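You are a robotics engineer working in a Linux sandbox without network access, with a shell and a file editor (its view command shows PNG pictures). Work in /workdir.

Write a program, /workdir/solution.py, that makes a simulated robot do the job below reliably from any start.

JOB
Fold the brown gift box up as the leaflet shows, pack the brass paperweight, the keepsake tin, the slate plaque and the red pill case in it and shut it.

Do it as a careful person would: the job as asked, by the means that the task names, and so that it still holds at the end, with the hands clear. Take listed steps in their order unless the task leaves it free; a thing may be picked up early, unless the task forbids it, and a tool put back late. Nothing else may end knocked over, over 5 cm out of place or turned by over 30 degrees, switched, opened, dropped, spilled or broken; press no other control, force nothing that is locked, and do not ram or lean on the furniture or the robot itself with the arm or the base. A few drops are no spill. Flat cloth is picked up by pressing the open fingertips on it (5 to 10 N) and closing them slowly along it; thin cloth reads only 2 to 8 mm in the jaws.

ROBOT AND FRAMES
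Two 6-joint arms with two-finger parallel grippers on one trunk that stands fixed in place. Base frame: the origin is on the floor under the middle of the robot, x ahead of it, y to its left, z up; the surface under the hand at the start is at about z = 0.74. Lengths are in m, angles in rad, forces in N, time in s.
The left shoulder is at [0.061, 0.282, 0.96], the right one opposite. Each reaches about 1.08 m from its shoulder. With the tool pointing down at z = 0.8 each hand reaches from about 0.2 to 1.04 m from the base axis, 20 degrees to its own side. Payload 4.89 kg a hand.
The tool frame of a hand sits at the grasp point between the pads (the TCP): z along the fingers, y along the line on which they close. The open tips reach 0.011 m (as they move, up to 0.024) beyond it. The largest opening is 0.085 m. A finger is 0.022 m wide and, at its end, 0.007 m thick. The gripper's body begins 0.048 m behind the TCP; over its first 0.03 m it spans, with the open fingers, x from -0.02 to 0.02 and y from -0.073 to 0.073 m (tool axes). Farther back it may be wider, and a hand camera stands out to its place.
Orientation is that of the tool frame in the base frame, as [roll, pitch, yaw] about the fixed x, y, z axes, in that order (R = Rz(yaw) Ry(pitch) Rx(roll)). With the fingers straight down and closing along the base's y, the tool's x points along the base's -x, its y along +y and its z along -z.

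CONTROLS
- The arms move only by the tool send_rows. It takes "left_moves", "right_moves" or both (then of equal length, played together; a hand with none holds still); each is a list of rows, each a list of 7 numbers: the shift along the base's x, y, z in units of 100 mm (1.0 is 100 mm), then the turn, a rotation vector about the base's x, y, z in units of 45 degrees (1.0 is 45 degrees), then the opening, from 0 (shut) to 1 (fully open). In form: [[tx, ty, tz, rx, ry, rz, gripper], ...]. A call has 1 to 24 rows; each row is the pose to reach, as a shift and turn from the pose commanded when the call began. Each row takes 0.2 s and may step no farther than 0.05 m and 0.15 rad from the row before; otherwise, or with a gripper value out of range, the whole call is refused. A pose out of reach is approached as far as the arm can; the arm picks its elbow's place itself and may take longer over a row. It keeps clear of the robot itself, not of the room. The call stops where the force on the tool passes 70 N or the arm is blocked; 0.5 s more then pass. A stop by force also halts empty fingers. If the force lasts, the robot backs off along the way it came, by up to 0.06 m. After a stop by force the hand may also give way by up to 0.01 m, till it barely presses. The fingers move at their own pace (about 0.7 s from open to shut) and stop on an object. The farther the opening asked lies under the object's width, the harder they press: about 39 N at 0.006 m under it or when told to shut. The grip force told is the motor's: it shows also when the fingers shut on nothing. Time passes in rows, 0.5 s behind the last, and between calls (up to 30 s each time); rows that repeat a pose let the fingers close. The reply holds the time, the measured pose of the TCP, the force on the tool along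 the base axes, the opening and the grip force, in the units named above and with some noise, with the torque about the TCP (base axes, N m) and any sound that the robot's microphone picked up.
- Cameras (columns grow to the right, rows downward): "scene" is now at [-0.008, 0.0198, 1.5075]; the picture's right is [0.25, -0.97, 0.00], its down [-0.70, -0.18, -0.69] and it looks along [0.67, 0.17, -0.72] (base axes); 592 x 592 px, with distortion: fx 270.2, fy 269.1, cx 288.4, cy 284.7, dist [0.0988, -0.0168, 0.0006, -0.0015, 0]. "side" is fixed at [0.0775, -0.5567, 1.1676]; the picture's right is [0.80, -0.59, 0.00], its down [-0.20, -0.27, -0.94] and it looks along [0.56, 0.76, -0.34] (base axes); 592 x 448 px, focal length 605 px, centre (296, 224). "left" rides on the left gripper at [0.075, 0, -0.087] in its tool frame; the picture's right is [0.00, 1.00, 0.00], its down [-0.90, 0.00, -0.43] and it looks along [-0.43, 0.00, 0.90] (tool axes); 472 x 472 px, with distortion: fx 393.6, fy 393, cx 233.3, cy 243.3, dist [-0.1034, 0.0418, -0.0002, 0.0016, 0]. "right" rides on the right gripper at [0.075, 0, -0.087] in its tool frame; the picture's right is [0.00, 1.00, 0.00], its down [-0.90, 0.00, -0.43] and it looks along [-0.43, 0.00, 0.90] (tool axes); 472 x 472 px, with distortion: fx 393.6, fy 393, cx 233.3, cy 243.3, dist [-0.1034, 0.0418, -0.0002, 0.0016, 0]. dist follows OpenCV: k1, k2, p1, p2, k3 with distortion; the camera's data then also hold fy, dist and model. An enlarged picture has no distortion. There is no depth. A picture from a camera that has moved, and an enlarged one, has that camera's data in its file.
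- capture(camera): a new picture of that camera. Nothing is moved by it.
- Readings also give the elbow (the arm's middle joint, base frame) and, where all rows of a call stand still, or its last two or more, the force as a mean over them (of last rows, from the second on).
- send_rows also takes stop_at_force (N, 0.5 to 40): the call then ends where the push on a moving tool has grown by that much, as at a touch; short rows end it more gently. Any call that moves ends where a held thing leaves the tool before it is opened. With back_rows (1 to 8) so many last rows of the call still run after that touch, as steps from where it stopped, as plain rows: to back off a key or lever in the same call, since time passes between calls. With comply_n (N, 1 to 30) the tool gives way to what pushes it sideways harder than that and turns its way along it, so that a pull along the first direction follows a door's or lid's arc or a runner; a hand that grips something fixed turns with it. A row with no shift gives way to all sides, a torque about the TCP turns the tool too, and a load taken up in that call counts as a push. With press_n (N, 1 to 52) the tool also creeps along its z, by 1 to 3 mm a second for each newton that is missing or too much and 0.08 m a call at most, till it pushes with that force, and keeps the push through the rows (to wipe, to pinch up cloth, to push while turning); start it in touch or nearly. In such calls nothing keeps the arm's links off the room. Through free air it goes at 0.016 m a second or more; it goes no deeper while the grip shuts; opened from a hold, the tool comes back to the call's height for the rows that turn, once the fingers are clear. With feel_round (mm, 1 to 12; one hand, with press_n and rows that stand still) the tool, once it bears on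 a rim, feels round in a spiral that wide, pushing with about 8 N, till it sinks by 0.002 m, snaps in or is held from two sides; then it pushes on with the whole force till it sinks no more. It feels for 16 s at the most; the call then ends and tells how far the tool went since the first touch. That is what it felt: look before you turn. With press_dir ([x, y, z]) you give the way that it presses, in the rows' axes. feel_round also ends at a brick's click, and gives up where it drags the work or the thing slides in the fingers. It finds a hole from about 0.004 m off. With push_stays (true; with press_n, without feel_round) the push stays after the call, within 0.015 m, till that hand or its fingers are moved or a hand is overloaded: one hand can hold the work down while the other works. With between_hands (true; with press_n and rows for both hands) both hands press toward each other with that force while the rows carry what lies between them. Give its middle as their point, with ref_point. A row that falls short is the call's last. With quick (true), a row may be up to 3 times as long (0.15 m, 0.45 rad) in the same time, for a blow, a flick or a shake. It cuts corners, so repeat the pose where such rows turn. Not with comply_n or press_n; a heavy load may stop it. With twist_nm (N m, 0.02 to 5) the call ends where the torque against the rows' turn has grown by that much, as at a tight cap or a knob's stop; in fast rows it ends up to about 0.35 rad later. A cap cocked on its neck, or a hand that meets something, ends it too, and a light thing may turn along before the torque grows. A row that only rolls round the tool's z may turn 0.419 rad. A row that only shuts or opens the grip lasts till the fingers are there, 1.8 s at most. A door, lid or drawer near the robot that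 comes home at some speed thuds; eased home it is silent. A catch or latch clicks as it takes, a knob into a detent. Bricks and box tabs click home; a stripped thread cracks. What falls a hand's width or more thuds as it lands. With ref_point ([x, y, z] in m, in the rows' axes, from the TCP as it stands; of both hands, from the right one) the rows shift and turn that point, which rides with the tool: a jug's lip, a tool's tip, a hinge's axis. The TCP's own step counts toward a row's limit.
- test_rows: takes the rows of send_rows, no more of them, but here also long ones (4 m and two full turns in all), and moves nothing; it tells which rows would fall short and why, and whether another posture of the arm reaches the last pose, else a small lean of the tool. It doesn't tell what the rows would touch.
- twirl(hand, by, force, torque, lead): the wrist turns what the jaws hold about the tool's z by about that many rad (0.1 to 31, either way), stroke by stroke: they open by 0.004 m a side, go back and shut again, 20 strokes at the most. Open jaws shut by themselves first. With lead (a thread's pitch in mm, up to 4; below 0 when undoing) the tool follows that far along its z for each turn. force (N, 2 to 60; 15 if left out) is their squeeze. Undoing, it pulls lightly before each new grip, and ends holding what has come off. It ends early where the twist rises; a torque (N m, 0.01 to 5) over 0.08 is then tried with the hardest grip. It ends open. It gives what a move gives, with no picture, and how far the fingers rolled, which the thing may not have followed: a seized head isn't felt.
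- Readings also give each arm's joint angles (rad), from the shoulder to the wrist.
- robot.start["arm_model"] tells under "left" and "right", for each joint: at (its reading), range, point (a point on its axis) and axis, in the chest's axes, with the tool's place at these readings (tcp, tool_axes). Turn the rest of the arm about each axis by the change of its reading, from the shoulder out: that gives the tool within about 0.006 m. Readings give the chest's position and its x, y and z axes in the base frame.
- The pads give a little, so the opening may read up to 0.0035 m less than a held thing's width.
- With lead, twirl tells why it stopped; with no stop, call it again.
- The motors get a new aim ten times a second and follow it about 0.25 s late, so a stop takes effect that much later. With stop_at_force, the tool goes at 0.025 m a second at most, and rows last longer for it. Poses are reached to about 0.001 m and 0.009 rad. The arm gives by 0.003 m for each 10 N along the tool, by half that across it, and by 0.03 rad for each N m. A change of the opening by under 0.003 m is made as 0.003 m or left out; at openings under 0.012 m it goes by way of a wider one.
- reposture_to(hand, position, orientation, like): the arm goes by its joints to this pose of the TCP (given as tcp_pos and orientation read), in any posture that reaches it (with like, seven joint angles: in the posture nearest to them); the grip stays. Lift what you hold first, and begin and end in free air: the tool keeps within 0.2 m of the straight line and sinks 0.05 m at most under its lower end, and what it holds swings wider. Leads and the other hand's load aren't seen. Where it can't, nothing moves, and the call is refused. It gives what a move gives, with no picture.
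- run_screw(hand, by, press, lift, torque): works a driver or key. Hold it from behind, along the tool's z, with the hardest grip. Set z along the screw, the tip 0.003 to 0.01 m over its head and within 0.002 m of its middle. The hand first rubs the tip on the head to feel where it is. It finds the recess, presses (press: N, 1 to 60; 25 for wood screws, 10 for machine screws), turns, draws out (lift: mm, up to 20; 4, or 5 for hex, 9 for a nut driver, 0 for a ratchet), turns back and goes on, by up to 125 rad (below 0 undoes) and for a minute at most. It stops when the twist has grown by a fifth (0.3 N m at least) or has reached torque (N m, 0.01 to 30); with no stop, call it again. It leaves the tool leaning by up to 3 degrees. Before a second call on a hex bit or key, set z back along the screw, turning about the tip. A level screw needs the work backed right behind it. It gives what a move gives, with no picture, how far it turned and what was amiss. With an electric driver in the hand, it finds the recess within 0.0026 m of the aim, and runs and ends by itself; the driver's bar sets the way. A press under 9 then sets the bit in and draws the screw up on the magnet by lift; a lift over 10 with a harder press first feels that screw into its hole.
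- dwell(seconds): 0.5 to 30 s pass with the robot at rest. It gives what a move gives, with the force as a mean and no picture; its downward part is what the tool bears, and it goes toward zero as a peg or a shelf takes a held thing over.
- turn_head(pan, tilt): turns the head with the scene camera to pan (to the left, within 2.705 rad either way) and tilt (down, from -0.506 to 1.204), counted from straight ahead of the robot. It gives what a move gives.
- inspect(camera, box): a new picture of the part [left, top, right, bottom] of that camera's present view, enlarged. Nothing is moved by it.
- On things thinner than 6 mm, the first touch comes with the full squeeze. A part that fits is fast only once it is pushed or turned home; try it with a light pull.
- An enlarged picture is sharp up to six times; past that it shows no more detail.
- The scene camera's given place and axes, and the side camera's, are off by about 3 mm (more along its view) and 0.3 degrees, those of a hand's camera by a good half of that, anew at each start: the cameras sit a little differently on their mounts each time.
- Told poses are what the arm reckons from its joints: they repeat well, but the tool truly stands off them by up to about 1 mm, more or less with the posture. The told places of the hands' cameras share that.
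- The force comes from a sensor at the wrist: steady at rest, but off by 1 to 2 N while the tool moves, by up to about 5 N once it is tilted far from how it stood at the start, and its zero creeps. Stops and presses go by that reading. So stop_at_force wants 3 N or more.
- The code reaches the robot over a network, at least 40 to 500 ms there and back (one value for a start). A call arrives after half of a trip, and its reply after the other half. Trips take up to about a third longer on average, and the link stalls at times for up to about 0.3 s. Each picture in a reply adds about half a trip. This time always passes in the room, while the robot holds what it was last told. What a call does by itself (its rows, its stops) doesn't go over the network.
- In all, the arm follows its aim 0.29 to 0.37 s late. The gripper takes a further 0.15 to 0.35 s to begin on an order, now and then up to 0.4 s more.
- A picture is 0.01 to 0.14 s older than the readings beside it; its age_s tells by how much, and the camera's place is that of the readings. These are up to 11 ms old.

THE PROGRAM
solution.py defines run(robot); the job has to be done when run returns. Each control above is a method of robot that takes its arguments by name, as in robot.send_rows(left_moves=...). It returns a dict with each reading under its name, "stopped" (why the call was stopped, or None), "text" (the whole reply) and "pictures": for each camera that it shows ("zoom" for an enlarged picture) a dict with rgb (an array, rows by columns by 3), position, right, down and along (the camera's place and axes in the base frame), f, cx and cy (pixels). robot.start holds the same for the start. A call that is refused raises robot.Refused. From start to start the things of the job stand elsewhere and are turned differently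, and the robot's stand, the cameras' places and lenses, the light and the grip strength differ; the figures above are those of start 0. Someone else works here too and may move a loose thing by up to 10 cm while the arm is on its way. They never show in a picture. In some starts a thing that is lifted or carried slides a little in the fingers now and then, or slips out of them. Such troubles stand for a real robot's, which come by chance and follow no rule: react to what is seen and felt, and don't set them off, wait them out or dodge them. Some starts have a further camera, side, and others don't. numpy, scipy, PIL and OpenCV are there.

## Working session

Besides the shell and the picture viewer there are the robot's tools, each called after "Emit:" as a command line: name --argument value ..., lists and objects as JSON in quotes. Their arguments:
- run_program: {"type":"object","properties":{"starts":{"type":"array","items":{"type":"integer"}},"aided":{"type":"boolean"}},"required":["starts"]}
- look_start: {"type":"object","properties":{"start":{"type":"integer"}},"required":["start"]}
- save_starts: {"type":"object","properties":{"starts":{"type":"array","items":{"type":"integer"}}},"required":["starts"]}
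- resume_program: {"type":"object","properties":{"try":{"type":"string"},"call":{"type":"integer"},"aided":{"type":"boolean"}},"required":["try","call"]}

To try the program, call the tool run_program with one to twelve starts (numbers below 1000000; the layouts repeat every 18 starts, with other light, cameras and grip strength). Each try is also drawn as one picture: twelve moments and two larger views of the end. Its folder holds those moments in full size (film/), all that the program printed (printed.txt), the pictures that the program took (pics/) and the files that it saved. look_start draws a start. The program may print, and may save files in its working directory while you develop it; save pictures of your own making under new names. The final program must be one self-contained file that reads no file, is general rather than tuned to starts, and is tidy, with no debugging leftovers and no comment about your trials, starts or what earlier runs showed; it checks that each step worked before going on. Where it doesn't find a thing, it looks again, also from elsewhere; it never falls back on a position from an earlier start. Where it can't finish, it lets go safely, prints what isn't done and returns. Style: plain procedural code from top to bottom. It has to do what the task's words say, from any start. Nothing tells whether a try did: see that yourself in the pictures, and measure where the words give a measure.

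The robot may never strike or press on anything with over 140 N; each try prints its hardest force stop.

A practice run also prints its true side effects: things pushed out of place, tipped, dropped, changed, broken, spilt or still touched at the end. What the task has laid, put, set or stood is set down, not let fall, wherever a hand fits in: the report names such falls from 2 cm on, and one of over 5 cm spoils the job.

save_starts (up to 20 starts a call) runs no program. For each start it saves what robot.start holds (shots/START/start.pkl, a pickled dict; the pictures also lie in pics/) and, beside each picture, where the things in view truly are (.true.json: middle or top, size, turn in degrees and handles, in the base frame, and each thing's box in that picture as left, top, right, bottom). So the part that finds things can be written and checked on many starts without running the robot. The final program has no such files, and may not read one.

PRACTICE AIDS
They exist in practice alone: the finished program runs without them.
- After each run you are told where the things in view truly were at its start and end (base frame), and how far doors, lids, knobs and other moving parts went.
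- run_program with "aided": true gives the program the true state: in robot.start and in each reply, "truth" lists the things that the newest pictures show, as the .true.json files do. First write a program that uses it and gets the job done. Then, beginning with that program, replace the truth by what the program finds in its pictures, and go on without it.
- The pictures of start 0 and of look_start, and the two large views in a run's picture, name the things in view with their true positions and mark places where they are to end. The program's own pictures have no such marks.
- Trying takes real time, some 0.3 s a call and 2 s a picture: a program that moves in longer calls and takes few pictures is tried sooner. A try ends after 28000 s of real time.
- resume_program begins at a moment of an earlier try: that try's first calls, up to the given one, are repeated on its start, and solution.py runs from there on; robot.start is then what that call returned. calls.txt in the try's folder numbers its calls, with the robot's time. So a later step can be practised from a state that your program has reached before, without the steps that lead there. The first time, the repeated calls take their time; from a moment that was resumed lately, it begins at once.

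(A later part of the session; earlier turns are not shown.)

```bash
cd /workdir; cat dev/p4_fold.py
```

```text
# ---------------------------------------------------------------- folding the body

def take_hold(s, spot):
    """Hand s pins the card at the pose that spot gives, and the other one makes way. A strayed box is slid back."""
    loose = ['floor', 'back wall'] if S.built else []
    for _ in range(4):
        if norm(measured(s)[0] - spot()[0]) > 22 or force(s)[2] < 18:
            move({s: [raised(s, 150), over(spot(), 150)]})
            if force(-s)[2] < 18:
                track_box(*loose)
            move({s: [over(spot(), 150), shifted(spot(), [0, 0, 30]), shifted(spot(), [1, 0, 5])]})
            press(s, 30)
        park(-s)
        S.bends['back wall'] = 0
        track_box(*loose[:1])
        stray = (LID_PLACE if S.built else BODY_PLACE) - S.origin[:2]
        if norm(stray) < 25:
            return
        move({s: [shifted(S.aim[s], [*stray * 1.15, 0])]}, step=12)
        set_box(S.origin[:2] + stray, S.yaw)
    raise RuntimeError('the box could not be slid to its place')


def pin_floor(s, v):
    take_hold(s, lambda: leaning(s, s * 40, v))


def edge_at(length, bend):
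    """The lower corner of a panel's free edge: how far out from its crease, and how high."""
    return length * cos(bend) + CARD / 2 * sin(bend), length * sin(bend) + CARD / 2 * (1 - cos(bend))


def pusher(root, out):
    """The poses of a shut, upright hand whose fingers' narrow side is r out from a crease and z high."""
    return lambda r, z: pose((root[0] + out[0] * r, root[1] + out[1] * r, z), DOWN, (*out, 0), dx=-11)


def nudge_up(s, panel, finger, length, push, bend, rise=1.0):
    """Pushes against the edge of a flat panel and lifts it by friction, till the hand feels that it came along."""
    arc = [edge_at(length, a) for a in np.linspace(0, bend, 5)[1:]]
    clear, low = length + 9, -2.0
    work(s, [raised(s), over(finger(clear, 40)), finger(clear, 40), finger(clear, 10)])
    free = force(s)
    for wanted in (19, 21, 22, 23) if S.bends.get(panel, 0) < 20 else ():
        work(s, [finger(clear, 2), finger(clear, low)])
        low += np.clip((force(s)[2] - free[2] - 3.5) * 0.45, -2, 3)
        work(s, [finger(length + 2, low), finger(length - push, low)])
        push += np.clip((wanted - norm((force(s) - free)[:2])) * 0.3, -2.5, 4)
        work(s, [finger(length - push, low)] + [finger(r - push, z * rise) for r, z in arc])
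        lifted = norm((force(s) - free)[:2]) > 4
        work(s, [finger(clear, arc[-1][1]), finger(clear, 6)])
        if lifted:
            break
    work(s, [finger(clear, low + 3.5)])


def push_up(s, finger, length, drop):
    """Drives the fingertips under the lifted edge and pushes the panel upright."""
    work(s, [finger(edge_at(length, a)[0] - np.interp(a, [40, 70], [7.5, 4.5]), max(1.5, edge_at(length, a)[1] - drop))
             for a in np.linspace(13, 90, 9)])


def overbend(s, finger, r, bend, seconds):
    """Bends an upright panel on and keeps it there, since card springs back by about two fifths."""
    arc = [finger(edge_at(r, a)[0] - 4 * sin(a), edge_at(r, a)[1] + 1.2 * cos(a))
           for a in np.linspace(90, bend, int((bend - 90) / 12) + 2)]
    work(s, arc)
    wait(seconds)
    work(s, arc[::-1] + [finger(32, r - 6), finger(32, r + 30)])


def fold_side(s):
    pin_floor(-s, 0)
    finger = pusher((s * 86.5, 0), (s, 0))
    nudge_up(s, SIDE[s], finger, 49.8, 7.5, 36)
    push_up(s, finger, 49.8, 9.2)
    overbend(s, finger, 41, 151, 7)
    park(s)
    S.bends.update({EAR[s, 1]: -12, EAR[s, -1]: -12})
    track_box(SIDE[s])
    return S.bends[SIDE[s]] > 65


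def on_ear(s, e, bend):
    """The fingertips low on the outside of the ear at the end e of side s."""
    along = np.array([-s * sin(bend), e * cos(bend), 0])
    inward = np.array([-s * cos(bend), -e * sin(bend), 0])
    lean = np.interp(bend, [100, 146], [14, 6])
    return pose(np.array([s * 88, e * 73.5, 10 + 11 * sin(bend)]) + 44 * along - CARD / 2 * inward,
                inward * tan(lean) + DOWN, e * inward, dx=e * 11)


def fold_ears(s):
    pin_floor(-s, 0 if s < 0 else 30)
    for e in (1, -1):
        if S.bends.get(EAR[s, e], 0) < 45:
            start = shifted(on_ear(s, e, 0), S.axes @ [s * 22, 0, 0])
            work(s, [raised(s, 100), over(start, 100), start])
            work(s, [on_ear(s, e, a) for a in np.linspace(0, 146, 12)])
            wait(6)
            work(s, [on_ear(s, e, a) for a in np.linspace(146, 75, 6)[1:]] + [over(on_ear(s, e, 75), 100)])
    work(s, [pose((s * 45, -45, 200), (-s * 0.15, 0, -1), (0, -1, 0))])
    view = hand_view(s, place(MIDDLE), 310)
    S.bends.update({SIDE[s]: 80, EAR[s, 1]: 85, EAR[s, -1]: 85})
    lies = S.origin, S.yaw
    fit_box(view)
    weight = card_weight(view, silhouette(view, box_solids(S.origin, S.yaw, S.bends)))
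    for ear in EAR[s, 1], EAR[s, -1]:
        guesses = {bend: box_solids(S.origin, S.yaw, {**S.bends, ear: bend}) for bend in (85, -12)}
        S.bends[ear] = max(guesses, key=lambda bend: gathered(view, weight, guesses[bend]))
    set_box(*lies)
    park(s)
    return S.bends[EAR[s, 1]] > 0 and S.bends[EAR[s, -1]] > 0


def curl_front():
    """Creases the inner wall, so that it stands on the flat front wall."""
    pin_floor(-1, 30)
    nudge_up(1, 'inner wall', pusher((0, -131.5), (0, -1)), 50.8, 7, 45, rise=0.85)
    finger = pusher((0, -135), (0, -1))
    push_up(1, finger, 47.3, 11.5)
    overbend(1, finger, 37, 144, 2)
    park(1)
    track_box('inner wall')
    return S.bends['inner wall'] > 55


def lift_front():
    """Creases the front wall by lifting it by the inner wall."""
    def grip(bend, slant, opening, r=28):
        v, z = -76.5 - 58.5 * cos(bend) - r * cos(slant), CARD / 2 + 58.5 * sin(bend) + r * sin(slant)
        return pose((25, v, z), (0, cos(slant), -sin(slant)), (1, 0, 0), opening)

    pin_floor(-1, 30)
    start = S.bends.get('front wall', 0)
    work(1, [over(grip(start, 78 + start * 0.4, 36)), grip(start, 78 + start * 0.4, 36)])
    work(1, [grip(start, 78 + start * 0.4, 0)])
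    work(1, [grip(a, 78 + a * 0.4, 0) for a in np.linspace(start, 78, 8)[1:]])
    work(1, [grip(60, 102, 0), grip(45, 96, 0), grip(36, 105, 0)])
    work(1, [grip(36, 105, 40)])
    work(1, [grip(36, 105, 40, 70)])
    park(1)
    S.bends['inner wall'] = 69
    track_box('front wall')
    return S.bends['front wall'] > 22


def fork(v, z, lean, opening=36):
    """The right hand across the front wall, the edge of its outer fingertip at (v, z), leaning toward the robot."""
    return pose((19, v + opening / 2 * cos(lean), z + opening / 2 * sin(lean)), (0, sin(lean), -cos(lean)), (1, 0, 0), opening)


def press_tabs():
    """Presses on the rolled wall. The right hand's pinch leads the tabs, but has to ease for the wall to sink."""
    top = leaning(-1, -55, -70.4, 57, 22)
    move({-1: [raised(-1, 110), over(top, 110)]})
    move({-1: [shifted(top, [1, 0, 6])]})
    press(-1, 52)
    for _ in range(3):
        work(1, [opened(S.aim[1], 16)])
        wait(1 if S.clicked else 3)
        if S.clicked:
            break
        work(1, [opened(S.aim[1], 0)])
        wait(0.5)
    move({-1: [shifted(top, [0, 0, 10]), over(top, 120)]})


def roll_front():
    """Stands the front wall up, rolls the inner wall over the ears and presses it down till its tabs click."""
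    pin_floor(-1, 30)
    work(1, [over(fork(-168, 40, 45), 150), fork(-168, 40, 45), fork(-148, 25, 45)])
    work(1, [fork(-79.5 - 70 * cos(a), 55 * sin(a) - 10, 45) for a in np.linspace(36, 90, 7)])
    work(1, [fork(-79.5, 43, lean) for lean in np.linspace(38, 0, 6)])
    S.bends.update({'wall top': 90, 'inner wall': 90, SIDE[1]: 88, SIDE[-1]: 88})
    for opening, z, deeper in (30, 43, 37), (24, 37, 29), (18, 29, 18), (13, 18, 7):
        work(1, [fork(-79, z, 0, opening)] * 2)
        work(1, [fork(-79, (z + deeper) / 2, 0, opening), fork(-79, deeper, 0, opening)])
    work(1, [fork(-73.3, 7, 0, 0)] * 2)
    if gap(1) < 13:
        press_tabs()
    if S.clicked:
        work(1, [opened(S.aim[1], 0)])
        set_box(LID_PLACE, WORK_YAW)
        move({1: [fork(-73.3, 7, 0, 0)]}, step=12)
    work(1, [opened(S.aim[1], 85)] * 3)


def front_is_locked():
    park(*HAND)
    S.bends['front wall'] = 90
    track_box('front wall')
    S.built = S.clicked and S.bends['front wall'] > 65
    if S.built:
        S.bends['front wall'] = 90
    return S.built


def lock_front():
    if 'wall top' in S.bends and front_is_locked():
        return True
    roll_front()
    return front_is_locked()


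# ---------------------------------------------------------------- folding and shutting the lid

def on_side_wall(s, tilt, opening, back=0):
    """Hand s on its side wall, with the body of the box tilted up about the back crease."""
    v, z = -86 - back * sin(35), 22 + back * cos(35)
    return pose((s * 86.5, 76.5 + v * cos(tilt) + z * sin(tilt), CARD / 2 - v * sin(tilt) + z * cos(tilt)),
                (0, sin(35 - tilt), -cos(35 - tilt)), (0, -1, 0), opening)


def pin_lid(s):
    """The right hand leans out to its side; the left one leans toward the robot too, to leave the flap free."""
    take_hold(s, lambda: leaning(1, 50, 212) if s > 0 else pose((-20, 188, CARD), (tan(18), tan(28), -1), (0, -1, 0), dx=11))


def swing_body():
    """Takes the body by its left wall, swings it up against the pinned lid and lets it go again."""
    tilt = S.bends['floor']
    work(-1, [over(on_side_wall(-1, tilt, 30, 50)), on_side_wall(-1, tilt, 30, 50), on_side_wall(-1, tilt, 30)])
    work(-1, [on_side_wall(-1, tilt, 0)])
    if move({-1: [on_side_wall(-1, a, 0) for a in np.linspace(tilt, 88, 12)]}):
        wait(1)
        work(-1, [on_side_wall(-1, a, 0) for a in np.linspace(88, 38, 6)])
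    release_at = S.aim[-1]
    work(-1, [opened(release_at, 30)])
    work(-1, [opened(shifted(release_at, -60 * release_at[1][:, 2]), 30)])
    S.bends['floor'] = 25


def crease_back():
    """Creases the back wall, and does so anew if the wall has slipped from the fingers too early."""
    pin_lid(1)
    for _ in range(3):
        if S.bends['floor'] < 27:
            swing_body()
            pin_lid(1)
    return S.bends['floor'] > 10


def fold_wing(s):
    """Bends the wing just upright: it has to stay springy, for the wings' grip keeps the lid shut."""
    pin_lid(-s)
    finger = pusher((s * 82, 207), (s, 0))
    nudge_up(s, WING[s], finger, 41.8, 7.5, 38)
    push_up(s, finger, 41.8, 7.4)
    overbend(s, finger, 34, 92, 0.5)
    park(s)
    track_box(WING[s])
    return S.bends[WING[s]] > 35


def fold_flap():
    """Bends the flap so far that it springs back to square. Only a look from the side tells that from flat."""
    pin_lid(-1)
    finger, aside = pusher((-10, 270), (0, 1)), pose((200, 320, 130), DOWN, (1, 0, 0))
    work(1, [aside])
    nudge_up(1, 'flap', finger, 42.5, 7.5, 38)
    push_up(1, finger, 42.5, 7.6)
    overbend(1, finger, 34, 153, 7)
    work(1, [aside, pose((170, 260, 200), DOWN, (1, 0, 0), 85)])
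    fit_box(hand_view(1, place(MIDDLE), 310), 'flap')
    S.bends['flap'] = min(S.bends['flap'], 90)
    park(1)
    track_box()
    return S.bends['flap'] > 65


def lower_body():
    """Lets the lid go and presses the floor back on the table."""
    def on_floor(tilt):
        return pose((0, 76.5 - 60 * cos(tilt) + CARD / 2 * sin(tilt), CARD + 60 * sin(tilt)), DOWN, (-1, 0, 0))

    park(*HAND)
    move({-1: [over(on_floor(50), 200), on_floor(50)]})
    move({-1: [on_floor(a) for a in np.linspace(50, -2, 14)] + [on_floor(-2), on_floor(10)]})
    park(-1)
    S.bends['floor'], S.bends['back wall'] = 0, S.bends['floor'] + S.bends['back wall']
    track_box('back wall', 'floor')
    return S.bends['floor'] < 5


def on_wing(s, back, lid, wing, out=0):
    """Hand s on the outside of its wing, with the back wall, the lid and the wing bent so."""
    slope, under = back + lid, 22 * sin(wing)
    return pose((s * (83.5 + 22 * cos(wing) + out), 76.5 + 51.8 * cos(back) + 112 * cos(slope) - under * sin(slope),
                 CARD / 2 + 51.8 * sin(back) + 112 * sin(slope) + under * cos(slope)),
                (-s * tan(28), 0, -1), (s, 0, 0), dx=-11)


def on_lid(z):
    return pose((30, -35, z), (-0.15, 0, -1), (1, 0, 0))


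def on_flap(v, z):
    return pose((-50, v, z), (tan(25), tan(17), -1), (-1, 0, 0))


def guide_lid():
    """Squeezes the wings in from both sides and carries the lid over by them, till they are inside the walls."""
    back, lid = S.bends['back wall'], S.bends['lid']
    start = {s: on_wing(s, back, lid, 55, out=35) for s in HAND}
    move({s: [raised(s, 160), over(start[s], 160), start[s]] for s in HAND})
    free = force(1) - force(-1)
    move({s: [on_wing(s, back + rise, lid, wing) for rise, wing in ((0, 50), (3, 65), (5.5, 80), (8, 98))] for s in HAND})
    for goal in (93, max(lid, 22)), (93, 64):
        move({s: [on_wing(s, *bends, 98) for bends in np.linspace((back + 8, lid), goal, 8)[1:]] for s in HAND})
        back, lid = goal[0] - 8, goal[1]
        if (force(1) - force(-1) - free) @ S.axes[:, 0] < 3.5:
            move({s: [on_wing(s, *goal, 98, out=45), over(on_wing(s, *goal, 98, out=45), 190)] for s in HAND})
            return False
    aside = on_wing(1, 93, 64, 98, out=15)
    move({1: [aside, over(aside, 170), on_lid(150), on_lid(120), on_lid(105)]})
    aside = on_wing(-1, 93, 64, 98, out=15)
    move({-1: [aside, shifted(aside, S.axes @ [0, -62, 0])]})
    return True


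def tuck_flap():
    """The left hand holds the flap in while the right one lowers the lid, so that it passes inside the front wall."""
    move({-1: [on_flap(v, 79) for v in (-98, -86, -77, -68.5)]})
    move({1: [on_lid(z) for z in np.linspace(101, 80, 5)], -1: [on_flap(-69.5, z) for z in np.linspace(77, 68, 5)]})
    move({-1: [on_flap(-85, 80), pose((-150, -85, 120), (tan(25), 0, -1), (-1, 0, 0))]})


def measure_lid():
    """Finds how the lid stands after it has sprung back."""
    park(*HAND)
    S.bends.update({'back wall': 45, 'lid': 20, WING[1]: 52, WING[-1]: 52})
    track_box('lid', 'back wall')


def shut():
    """Shuts the lid, keeps it pressed till its creases have settled, and looks from the side whether it stays."""
    if S.lid_moved:
        measure_lid()
    S.lid_moved = True
    S.bends.setdefault('lid', 0)
    if S.bends['back wall'] + S.bends['lid'] > 150:
        move({1: [raised(1, 170), on_lid(170), on_lid(120), on_lid(105)], -1: [raised(-1, 170), on_flap(-98, 170)]})
    elif not guide_lid():
        return False
    tuck_flap()
    move({1: [on_lid(50)]}, stop_at_force=15)
    wait(10)
    move({1: [shifted(S.aim[1], [0, 0, 10]), on_lid(150)]})
    move({1: [pose((190, 0, 130), (-tan(25), 0, -1), (1, 0, 0), 85)], -1: [upright((380, 420), 260, 90, 85)]})
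    wait(4)
    S.bends.update({'back wall': 90, 'lid': 70, WING[1]: 88, WING[-1]: 88})
    agrees = fit_box(hand_view(1, place((-80, 0, 0)), 330), 'lid', 'back wall')
    park(1)
    return agrees > 0.55 and S.bends['lid'] + S.bends['back wall'] > 174
```

```bash
cd /workdir; cat dev/p5_run.py
```

```text
# ---------------------------------------------------------------- the job

def let_go():
    """Sets down what is carried, opens the jaws a little and lifts both hands away."""
    if S.carrier:
        move({S.carrier: [shifted(S.aim[S.carrier], [0, 0, TABLE + 20 - S.aim[S.carrier][0][2]])]}, stop_at_force=5)
        S.carrier = None
    move({s: [(*measured(s), gap(s) + 12 if gap(s) > 1.5 else 0)] for s in HAND})
    move({s: [raised(s, 160)] for s in HAND})
    park(*HAND)


def attempt(step, *arguments):
    """Tries a step up to three times, till its own check says that it has worked."""
    for _ in range(3):
        try:
            if step(*arguments):
                return True
        except (RuntimeError, S.robot.Refused) as trouble:
            print(f'{step.__name__}: {trouble}')
            let_go()
    return False


def begin(robot):
    S.robot, S.reply = robot, robot.start
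    S.aim = {s: (*measured(s), min(85.0, gap(s))) for s in HAND}
    S.hand_error = {s: np.zeros(2) for s in HAND}
    S.table, S.carrier, S.pressing, S.packed = None, None, set(), set()
    S.clicked, S.built, S.lid_moved = False, False, False


STEPS = [
    ('find the blank', find_blank),
    ('make room for it', make_room),
    ('lay it straight', lay_straight),
    ('check the room round it', make_room),
    ('measure it', calibrate),
    ('fold the right side', fold_side, 1),
    ('fold the left side', fold_side, -1),
    ('fold the left ears', fold_ears, -1),
    ('fold the right ears', fold_ears, 1),
    ('crease the inner wall', curl_front),
    ('crease the front wall', lift_front),
    ('lock the front wall', lock_front),
    ('crease the back wall', crease_back),
    ('bend the left wing', fold_wing, -1),
    ('bend the right wing', fold_wing, 1),
    ('bend the flap', fold_flap),
    ('set the body down', lower_body),
    ('pack the gifts', pack),
    ('shut the lid', shut),
]


def run(robot):
    begin(robot)
    done = 0
    try:
        while done < len(STEPS) and attempt(*STEPS[done][1:]):
            done += 1
        let_go()
    except (RuntimeError, robot.Refused) as trouble:
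        print(f'The hands could not be drawn back: {trouble}')
    if done < len(STEPS):
        print('Not done: ' + ', '.join(step[0] for step in STEPS[done:]) + '.')
    else:
        print('The box is folded, packed and shut.')
```

```bash
cd /workdir; cat dev/p2_see.py
```

```text
# ---------------------------------------------------------------- seeing

def project(picture, points):
    d = points / 1000 - picture['position']
    depth = np.maximum(d @ picture['along'], 1e-3)
    x, y = d @ picture['right'] / depth, d @ picture['down'] / depth
    if picture.get('dist') is not None:
        k1, k2, p1, p2, k3 = picture['dist']
        r2 = np.minimum(x * x + y * y, 2.5)
        gain = 1 + r2 * (k1 + r2 * (k2 + r2 * k3))
        x, y = (x * gain + 2 * p1 * x * y + p2 * (r2 + 2 * x * x), y * gain + 2 * p2 * x * y + p1 * (r2 + 2 * y * y))
    return np.stack([picture['f'] * x + picture['cx'], picture.get('fy', picture['f']) * y + picture['cy']], -1)


def overhead(picture, centre, half, scale, z=CARD, warp=np.eye(2, 3)):
    """The picture laid out on the level z round centre. The grid is askew, so that no edge runs along it."""
    n = int(2 * half / scale)
    grid = yawed(17)[:2, :2] * scale
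    first = centre[:2] - grid @ [n / 2, n / 2]
    xy = np.stack(np.meshgrid(np.arange(n), np.arange(n)), -1) @ grid.T + first
    points = np.dstack([xy @ warp[:, :2].T + warp[:, 2], np.full((n, n), TABLE + z)])
    rgb = cv2.remap(np.asarray(picture['rgb'], np.float32), project(picture, points).astype(np.float32), None, cv2.INTER_LINEAR)
    return SimpleNamespace(rgb=rgb, log=np.log(rgb + 4), seen=rgb.max(2) > 0, xy=xy, z=TABLE + z, scale=scale,
                           first=first, to_grid=np.linalg.inv(grid), eye=np.array(picture['position']) * 1000)


def head_view(centre, half, scale=1.0, z=CARD):
    """An enlarged picture of the head camera, laid out on the table."""
    ring = project(S.lens, np.array([[centre[0] + half * cos(a), centre[1] + half * sin(a), TABLE] for a in range(0, 360, 30)]))
    size = np.array(S.lens['rgb'].shape[1::-1]) - 1
    side = min(np.ptp(ring, axis=0).max(), size.min())
    corner = np.clip((ring.min(0) + ring.max(0) - side) / 2, 0, size - side)
    reply = S.robot.inspect(camera='scene', box=[int(x) for x in (*corner, *(corner + side))])
    S.picture = reply['pictures']['zoom']
    return overhead(S.picture, centre, half, scale, z, S.warp)


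def hand_view(s, centre, half, scale=1.0, z=CARD):
    return overhead(S.robot.capture(camera=HAND[s])['pictures'][HAND[s]], centre, half, scale, z)


def silhouette(view, solids):
    """The cells of the view that the solids cover."""
    mask = np.zeros(view.seen.shape, np.uint8)
    for corners in solids:
        ray = corners - view.eye
        xy = view.eye[:2] + ray[:, :2] * (view.z - view.eye[2]) / ray[:, 2:]
        cells = np.round((xy - view.first) @ view.to_grid.T * 16).astype(np.int32)
        cv2.fillConvexPoly(mask, cv2.convexHull(cells), 1, cv2.LINE_8, 4)
    return mask


def grown(view, mask, by):
    return cv2.distanceTransform((mask == 0).astype(np.uint8), cv2.DIST_L2, 3) * view.scale <= by


def gathered(view, weight, solids):
    mask = silhouette(view, solids)
    return cv2.mean(weight, mask)[0] * cv2.countNonZero(mask)


def best_fit(score, values, steps):
    """Changes the values, in ever finer steps, till their score is highest."""
    values, steps = np.array(values, float), np.diag(np.array(steps, float))
    best = score(values)
    for _ in range(6):
        for _ in range(20):
            before = best
            for step in (*steps, *-steps):
                trial = score(values + step)
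                if trial > best:
                    values, best = values + step, trial
            if best == before:
                break
        steps /= 2
    return values


def warmth(view):
    return view.log[..., 0] - view.log[..., 2]


def card_weight(view, expected):
    """1 on card, -1 on the table, and 0 where a dark hand or the picture's edge hides both."""
    light = view.log.mean(2)
    inside = view.seen & (expected > 0)
    around = view.seen & grown(view, expected, 60) & ~inside
    if not inside.any() or not around.any():
        raise RuntimeError('the box is out of view')
    card, table = np.percentile(warmth(view)[inside], 70), np.percentile(warmth(view)[around], 40)
    weight = np.clip((2 * warmth(view) - card - table) / max(card - table, 0.2) * 1.5, -1, 1)
    hidden = (light < np.percentile(light[around], 70) - 0.75) & (weight < 0)
    return np.where(view.seen & ~hidden, weight, 0).astype(np.float32)


def agreement(view, weight, solids):
    """Near 1 if there is card just inside the solids' outline and table just outside."""
    mask = silhouette(view, solids)
    inner, outer = grown(view, 1 - mask, 8) & (mask > 0), grown(view, mask, 8) & (mask == 0)
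    return (weight[inner].sum() - weight[outer].sum()) / max(1, np.abs(weight[inner | outer]).sum())


def fit_box(view, *loose):
    """Fits the place of the box, and the bends of the loose panels, to the view. Tells how well it agrees."""
    def solids_of(x):
        return box_solids(x[:2], x[2], {**S.bends, **dict(zip(loose, x[3:]))})

    def score(x):
        return gathered(view, weight, solids_of(x)) if min(x[3:], default=0) >= 0 else -np.inf

    values = [*S.origin[:2], S.yaw, *(S.bends.get(name, 0) for name in loose)]
    weight = card_weight(view, silhouette(view, solids_of(values)))
    for _ in range(2 if loose else 1):
        for i in range(3, len(values)):
            values = max(([*values[:i], bend, *values[i + 1:]] for bend in (values[i], *range(0, 121, 8))), key=score)
        values = best_fit(score, values, [8, 8, 3] + [8] * len(loose))
    set_box(values[:2], values[2])
    S.bends.update(zip(loose, values[3:]))
    return agreement(view, weight, solids_of(values))


def search_box():
    """Sets the box to the place and yaw at which it matches the head camera's whole view best."""
    S.lens = S.robot.capture(camera='scene')['pictures']['scene']
    view = overhead(S.lens, np.array([600.0, 100.0]), 600, 4)
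    level = np.median(warmth(view)[view.seen])
    weight = np.clip((warmth(view) - level) / 0.2 - 1, -1, 1) * view.seen
    n, half = len(weight), int(290 / view.scale)
    middle = view.xy[n // 2, n // 2]
    best = -np.inf
    for yaw in range(0, 360, 4):
        offset = (yawed(yaw) @ MIDDLE)[:2]
        mask = silhouette(view, box_solids(middle - offset, yaw, S.bends))
        inner, outer = grown(view, 1 - mask, 25) & (mask > 0), grown(view, mask, 25) & (mask == 0)
        pattern = (0.3 * mask + 0.7 * inner - outer)[n // 2 - half:n // 2 + half + 1, n // 2 - half:n // 2 + half + 1]
        _, score, _, (column, row) = cv2.minMaxLoc(cv2.filter2D(weight.astype(np.float32), -1, pattern.astype(np.float32),
                                                                borderType=cv2.BORDER_CONSTANT))
        if score > best:
            best = score
            set_box(view.xy[row, column] - offset, yaw)


def blurred(view, image, by):
    return cv2.GaussianBlur(image.astype(np.float32), (0, 0), max(0.6, by / view.scale))


def slopes(view, blur):
    """The change of the colours' logarithms for each mm, along the columns and along the rows."""
    image = blurred(view, view.log, blur)
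    return [cv2.Sobel(image, -1, dx, 1 - dx, scale=1 / 8 / view.scale) for dx in (1, 0)]


def bare_table(view):
    """The cells of plain table top that hang together with those round the box."""
    across, along = slopes(view, 2)
    plain = (np.sqrt((across ** 2 + along ** 2).mean(2)) < 0.009) & view.seen
    plain = ~grown(view, ~plain, 5)
    box = silhouette(view, box_solids(S.origin, S.yaw, S.bends))
    labels = cv2.connectedComponents((plain & (box == 0)).astype(np.uint8), connectivity=4)[1]
    counts = np.bincount(labels[grown(view, box, 50)])
    counts[0] = 0
    return np.isin(labels, np.flatnonzero(counts > 0.1 * counts.sum()))


def match_gift(view, name, allowed, yaws):
    """Where, among the allowed cells, the gift's outline, colour and lettering match best: (match, xy, yaw)."""
    length, width, _, _ = GIFTS[name]
    across, along = slopes(view, 0.7)
    xx, yy, xy = (across ** 2).mean(2), (along ** 2).mean(2), (across * along).mean(2)
    strength = xx + yy + 0.012 ** 2
    edges = (xx - yy) / strength, 2 * xy / strength
    cool = view.seen & (warmth(view) <= np.percentile(warmth(view)[view.seen], 50))
    tint = view.log - np.median(view.log[cool], axis=0)
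    red = np.clip((tint[..., 0] - tint[..., 1] - 0.3) / 0.3, 0, 1)
    yellow = np.clip((tint[..., 1] - tint[..., 2] - 0.3) / 0.2, 0, 1) * (1 - red)
    grey = np.maximum(np.clip(2 - (tint[..., 0] - tint[..., 2]) / 0.17, 0, 1), view.rgb.min(2) > 215)
    colour = {'red pill case': red, 'brass paperweight': yellow}.get(name, grey)
    colour = np.minimum(1, blurred(view, colour, width / 4) * 2) * allowed
    strokes = cv2.morphologyEx(view.log.mean(2), cv2.MORPH_TOPHAT, np.ones((int(5 / view.scale) * 2 + 1,) * 2))
    lettering = np.clip(strokes / 0.35 - 0.4, 0, 1)
    n = int(length * 0.75 / view.scale)
    offsets = view.xy[:2 * n + 1, :2 * n + 1] - view.xy[n, n]
    best = (0, view.first, 0)
    for yaw in yaws if length > width else [0]:
        local = np.abs(offsets @ yawed(yaw)[:2, :2]) - [length / 2, width / 2]
        outside = local.max(2) if length > width else norm(offsets) - length / 2
        rim = np.exp(-0.5 * ((outside + 0.5) / max(1.0, view.scale * 0.7)) ** 2)
        angle = 2 * np.arctan2(*np.gradient(outside))
        match = sum(cv2.filter2D(e, -1, (rim * f(angle) / rim.sum()).astype(np.float32)) for e, f in zip(edges, (np.cos, np.sin)))
        if name == 'slate plaque':
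            line = np.all(local < [-7, -14], axis=2)
            margin = (outside < -3) & ~line
            pattern = (line / line.sum() - margin / margin.sum()).astype(np.float32)
            match += 0.4 * np.maximum(0, np.minimum(cv2.filter2D(lettering, -1, pattern) / 0.45, 1) - match)
        _, score, _, (column, row) = cv2.minMaxLoc(match * colour)
        if score > best[0]:
            best = score, view.xy[row, column], yaw
    return best


def track_box(*loose):
    """Finds the box anew with the head camera, and with it the bends of the loose panels."""
    bends = dict(S.bends)
    if fit_box(head_view(place(MIDDLE), 310), *loose) < 0.68:
        S.bends = bends
        search_box()
        if fit_box(head_view(place(MIDDLE), 310), *loose) < 0.55:
            raise RuntimeError('the box was not found as it should be')


def find_blank():
    """Looks for the flat blank, with other poses of the head if need be."""
    stand_back(*HAND)
    for pan in (0.1, 0.5, -0.4):
        S.reply = S.robot.turn_head(pan=pan, tilt=0.9)
        S.warp, S.bends = np.eye(2, 3), {}
        search_box()
        if fit_box(head_view(place(MIDDLE), 310)) > 0.6:
            return True
    return False


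def note_gifts(view):
    """Adds the gifts that the view shows on the table or in the box to those found, the best match first."""
    allowed = silhouette(view, [S.table]) * view.seen
    matches = {}
    while len(S.gifts) < len(GIFTS):
        for xy, _ in S.gifts.values():
            allowed[norm(view.xy - xy) < 35] = 0
        for name in GIFTS.keys() - S.gifts.keys():
            if name not in matches or any(norm(matches[name][1] - xy) < 35 for xy, _ in S.gifts.values()):
                matches[name] = match_gift(view, name, allowed, range(0, 180, 6))
        name = max(matches, key=lambda name: matches[name][0])
        match, *lies = matches.pop(name)
        if match < 0.6:
            break
        S.gifts[name] = lies


def find_gifts():
    """Finds the gifts with the head camera, and looks for missing ones from above. Gives the head's view."""
    stand_back(*HAND)
    view = head_view(np.array([620.0, 0.0]), 420, 1.6, 17)
    if S.table is None:
        outline = cv2.convexHull(view.xy[bare_table(view)].astype(np.float32))[:, 0]
        S.table = np.column_stack([outline, np.full(len(outline), view.z)])
    S.gifts = {}
    note_gifts(view)
    for s, xy in ((1, (720, -130)), (1, (480, -130)), (1, (480, 80)), (-1, (700, 100)), (-1, (480, 300))):
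        if len(S.gifts) < len(GIFTS):
            move({s: [upright(xy, 320, -s * 90, 85)]})
            note_gifts(hand_view(s, np.array(xy, float), 300, 1.2, 17))
            stand_back(s)
    return view


def calibrate():
    """Corrects the cameras by the flat blank, as the right hand's camera sees it from two opposite sides."""
    stand_back(*HAND)
    track_box()
    middle = place(MIDDLE)
    head = overhead(S.picture, middle, 310, 1.0)
    seen = []
    for azimuth in (-90, 90):
        move({1: [upright(middle[:2] + [0, 90 * sin(azimuth)], 320, azimuth, 85)]})
        if fit_box(hand_view(1, middle, 310)) < 0.6:
            return False
        seen.append(np.array([*S.origin[:2], S.yaw]))
    x, y, yaw = np.mean(seen, axis=0)
    set_box((x, y), yaw)
    S.hand_error[1] = yawed(90)[:2, :2] @ (seen[0] - seen[1])[:2] / 2
    solids = box_solids((x, y), yaw, {})
    weight = card_weight(head, silhouette(head, solids))

    def warp_of(p):
        stretch = np.reshape(p[2:], (2, 2))
        return np.column_stack([np.eye(2) + stretch, p[:2] - stretch @ middle[:2]])

    def score(p):
        warp = warp_of(p)
        return gathered(head, weight, [np.column_stack([c[:, :2] @ warp[:, :2].T + warp[:, 2], c[:, 2]]) for c in solids])

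    S.warp = warp_of(best_fit(score, np.zeros(6), [6, 6] + [0.02] * 4))
    park(1)
    return True
```

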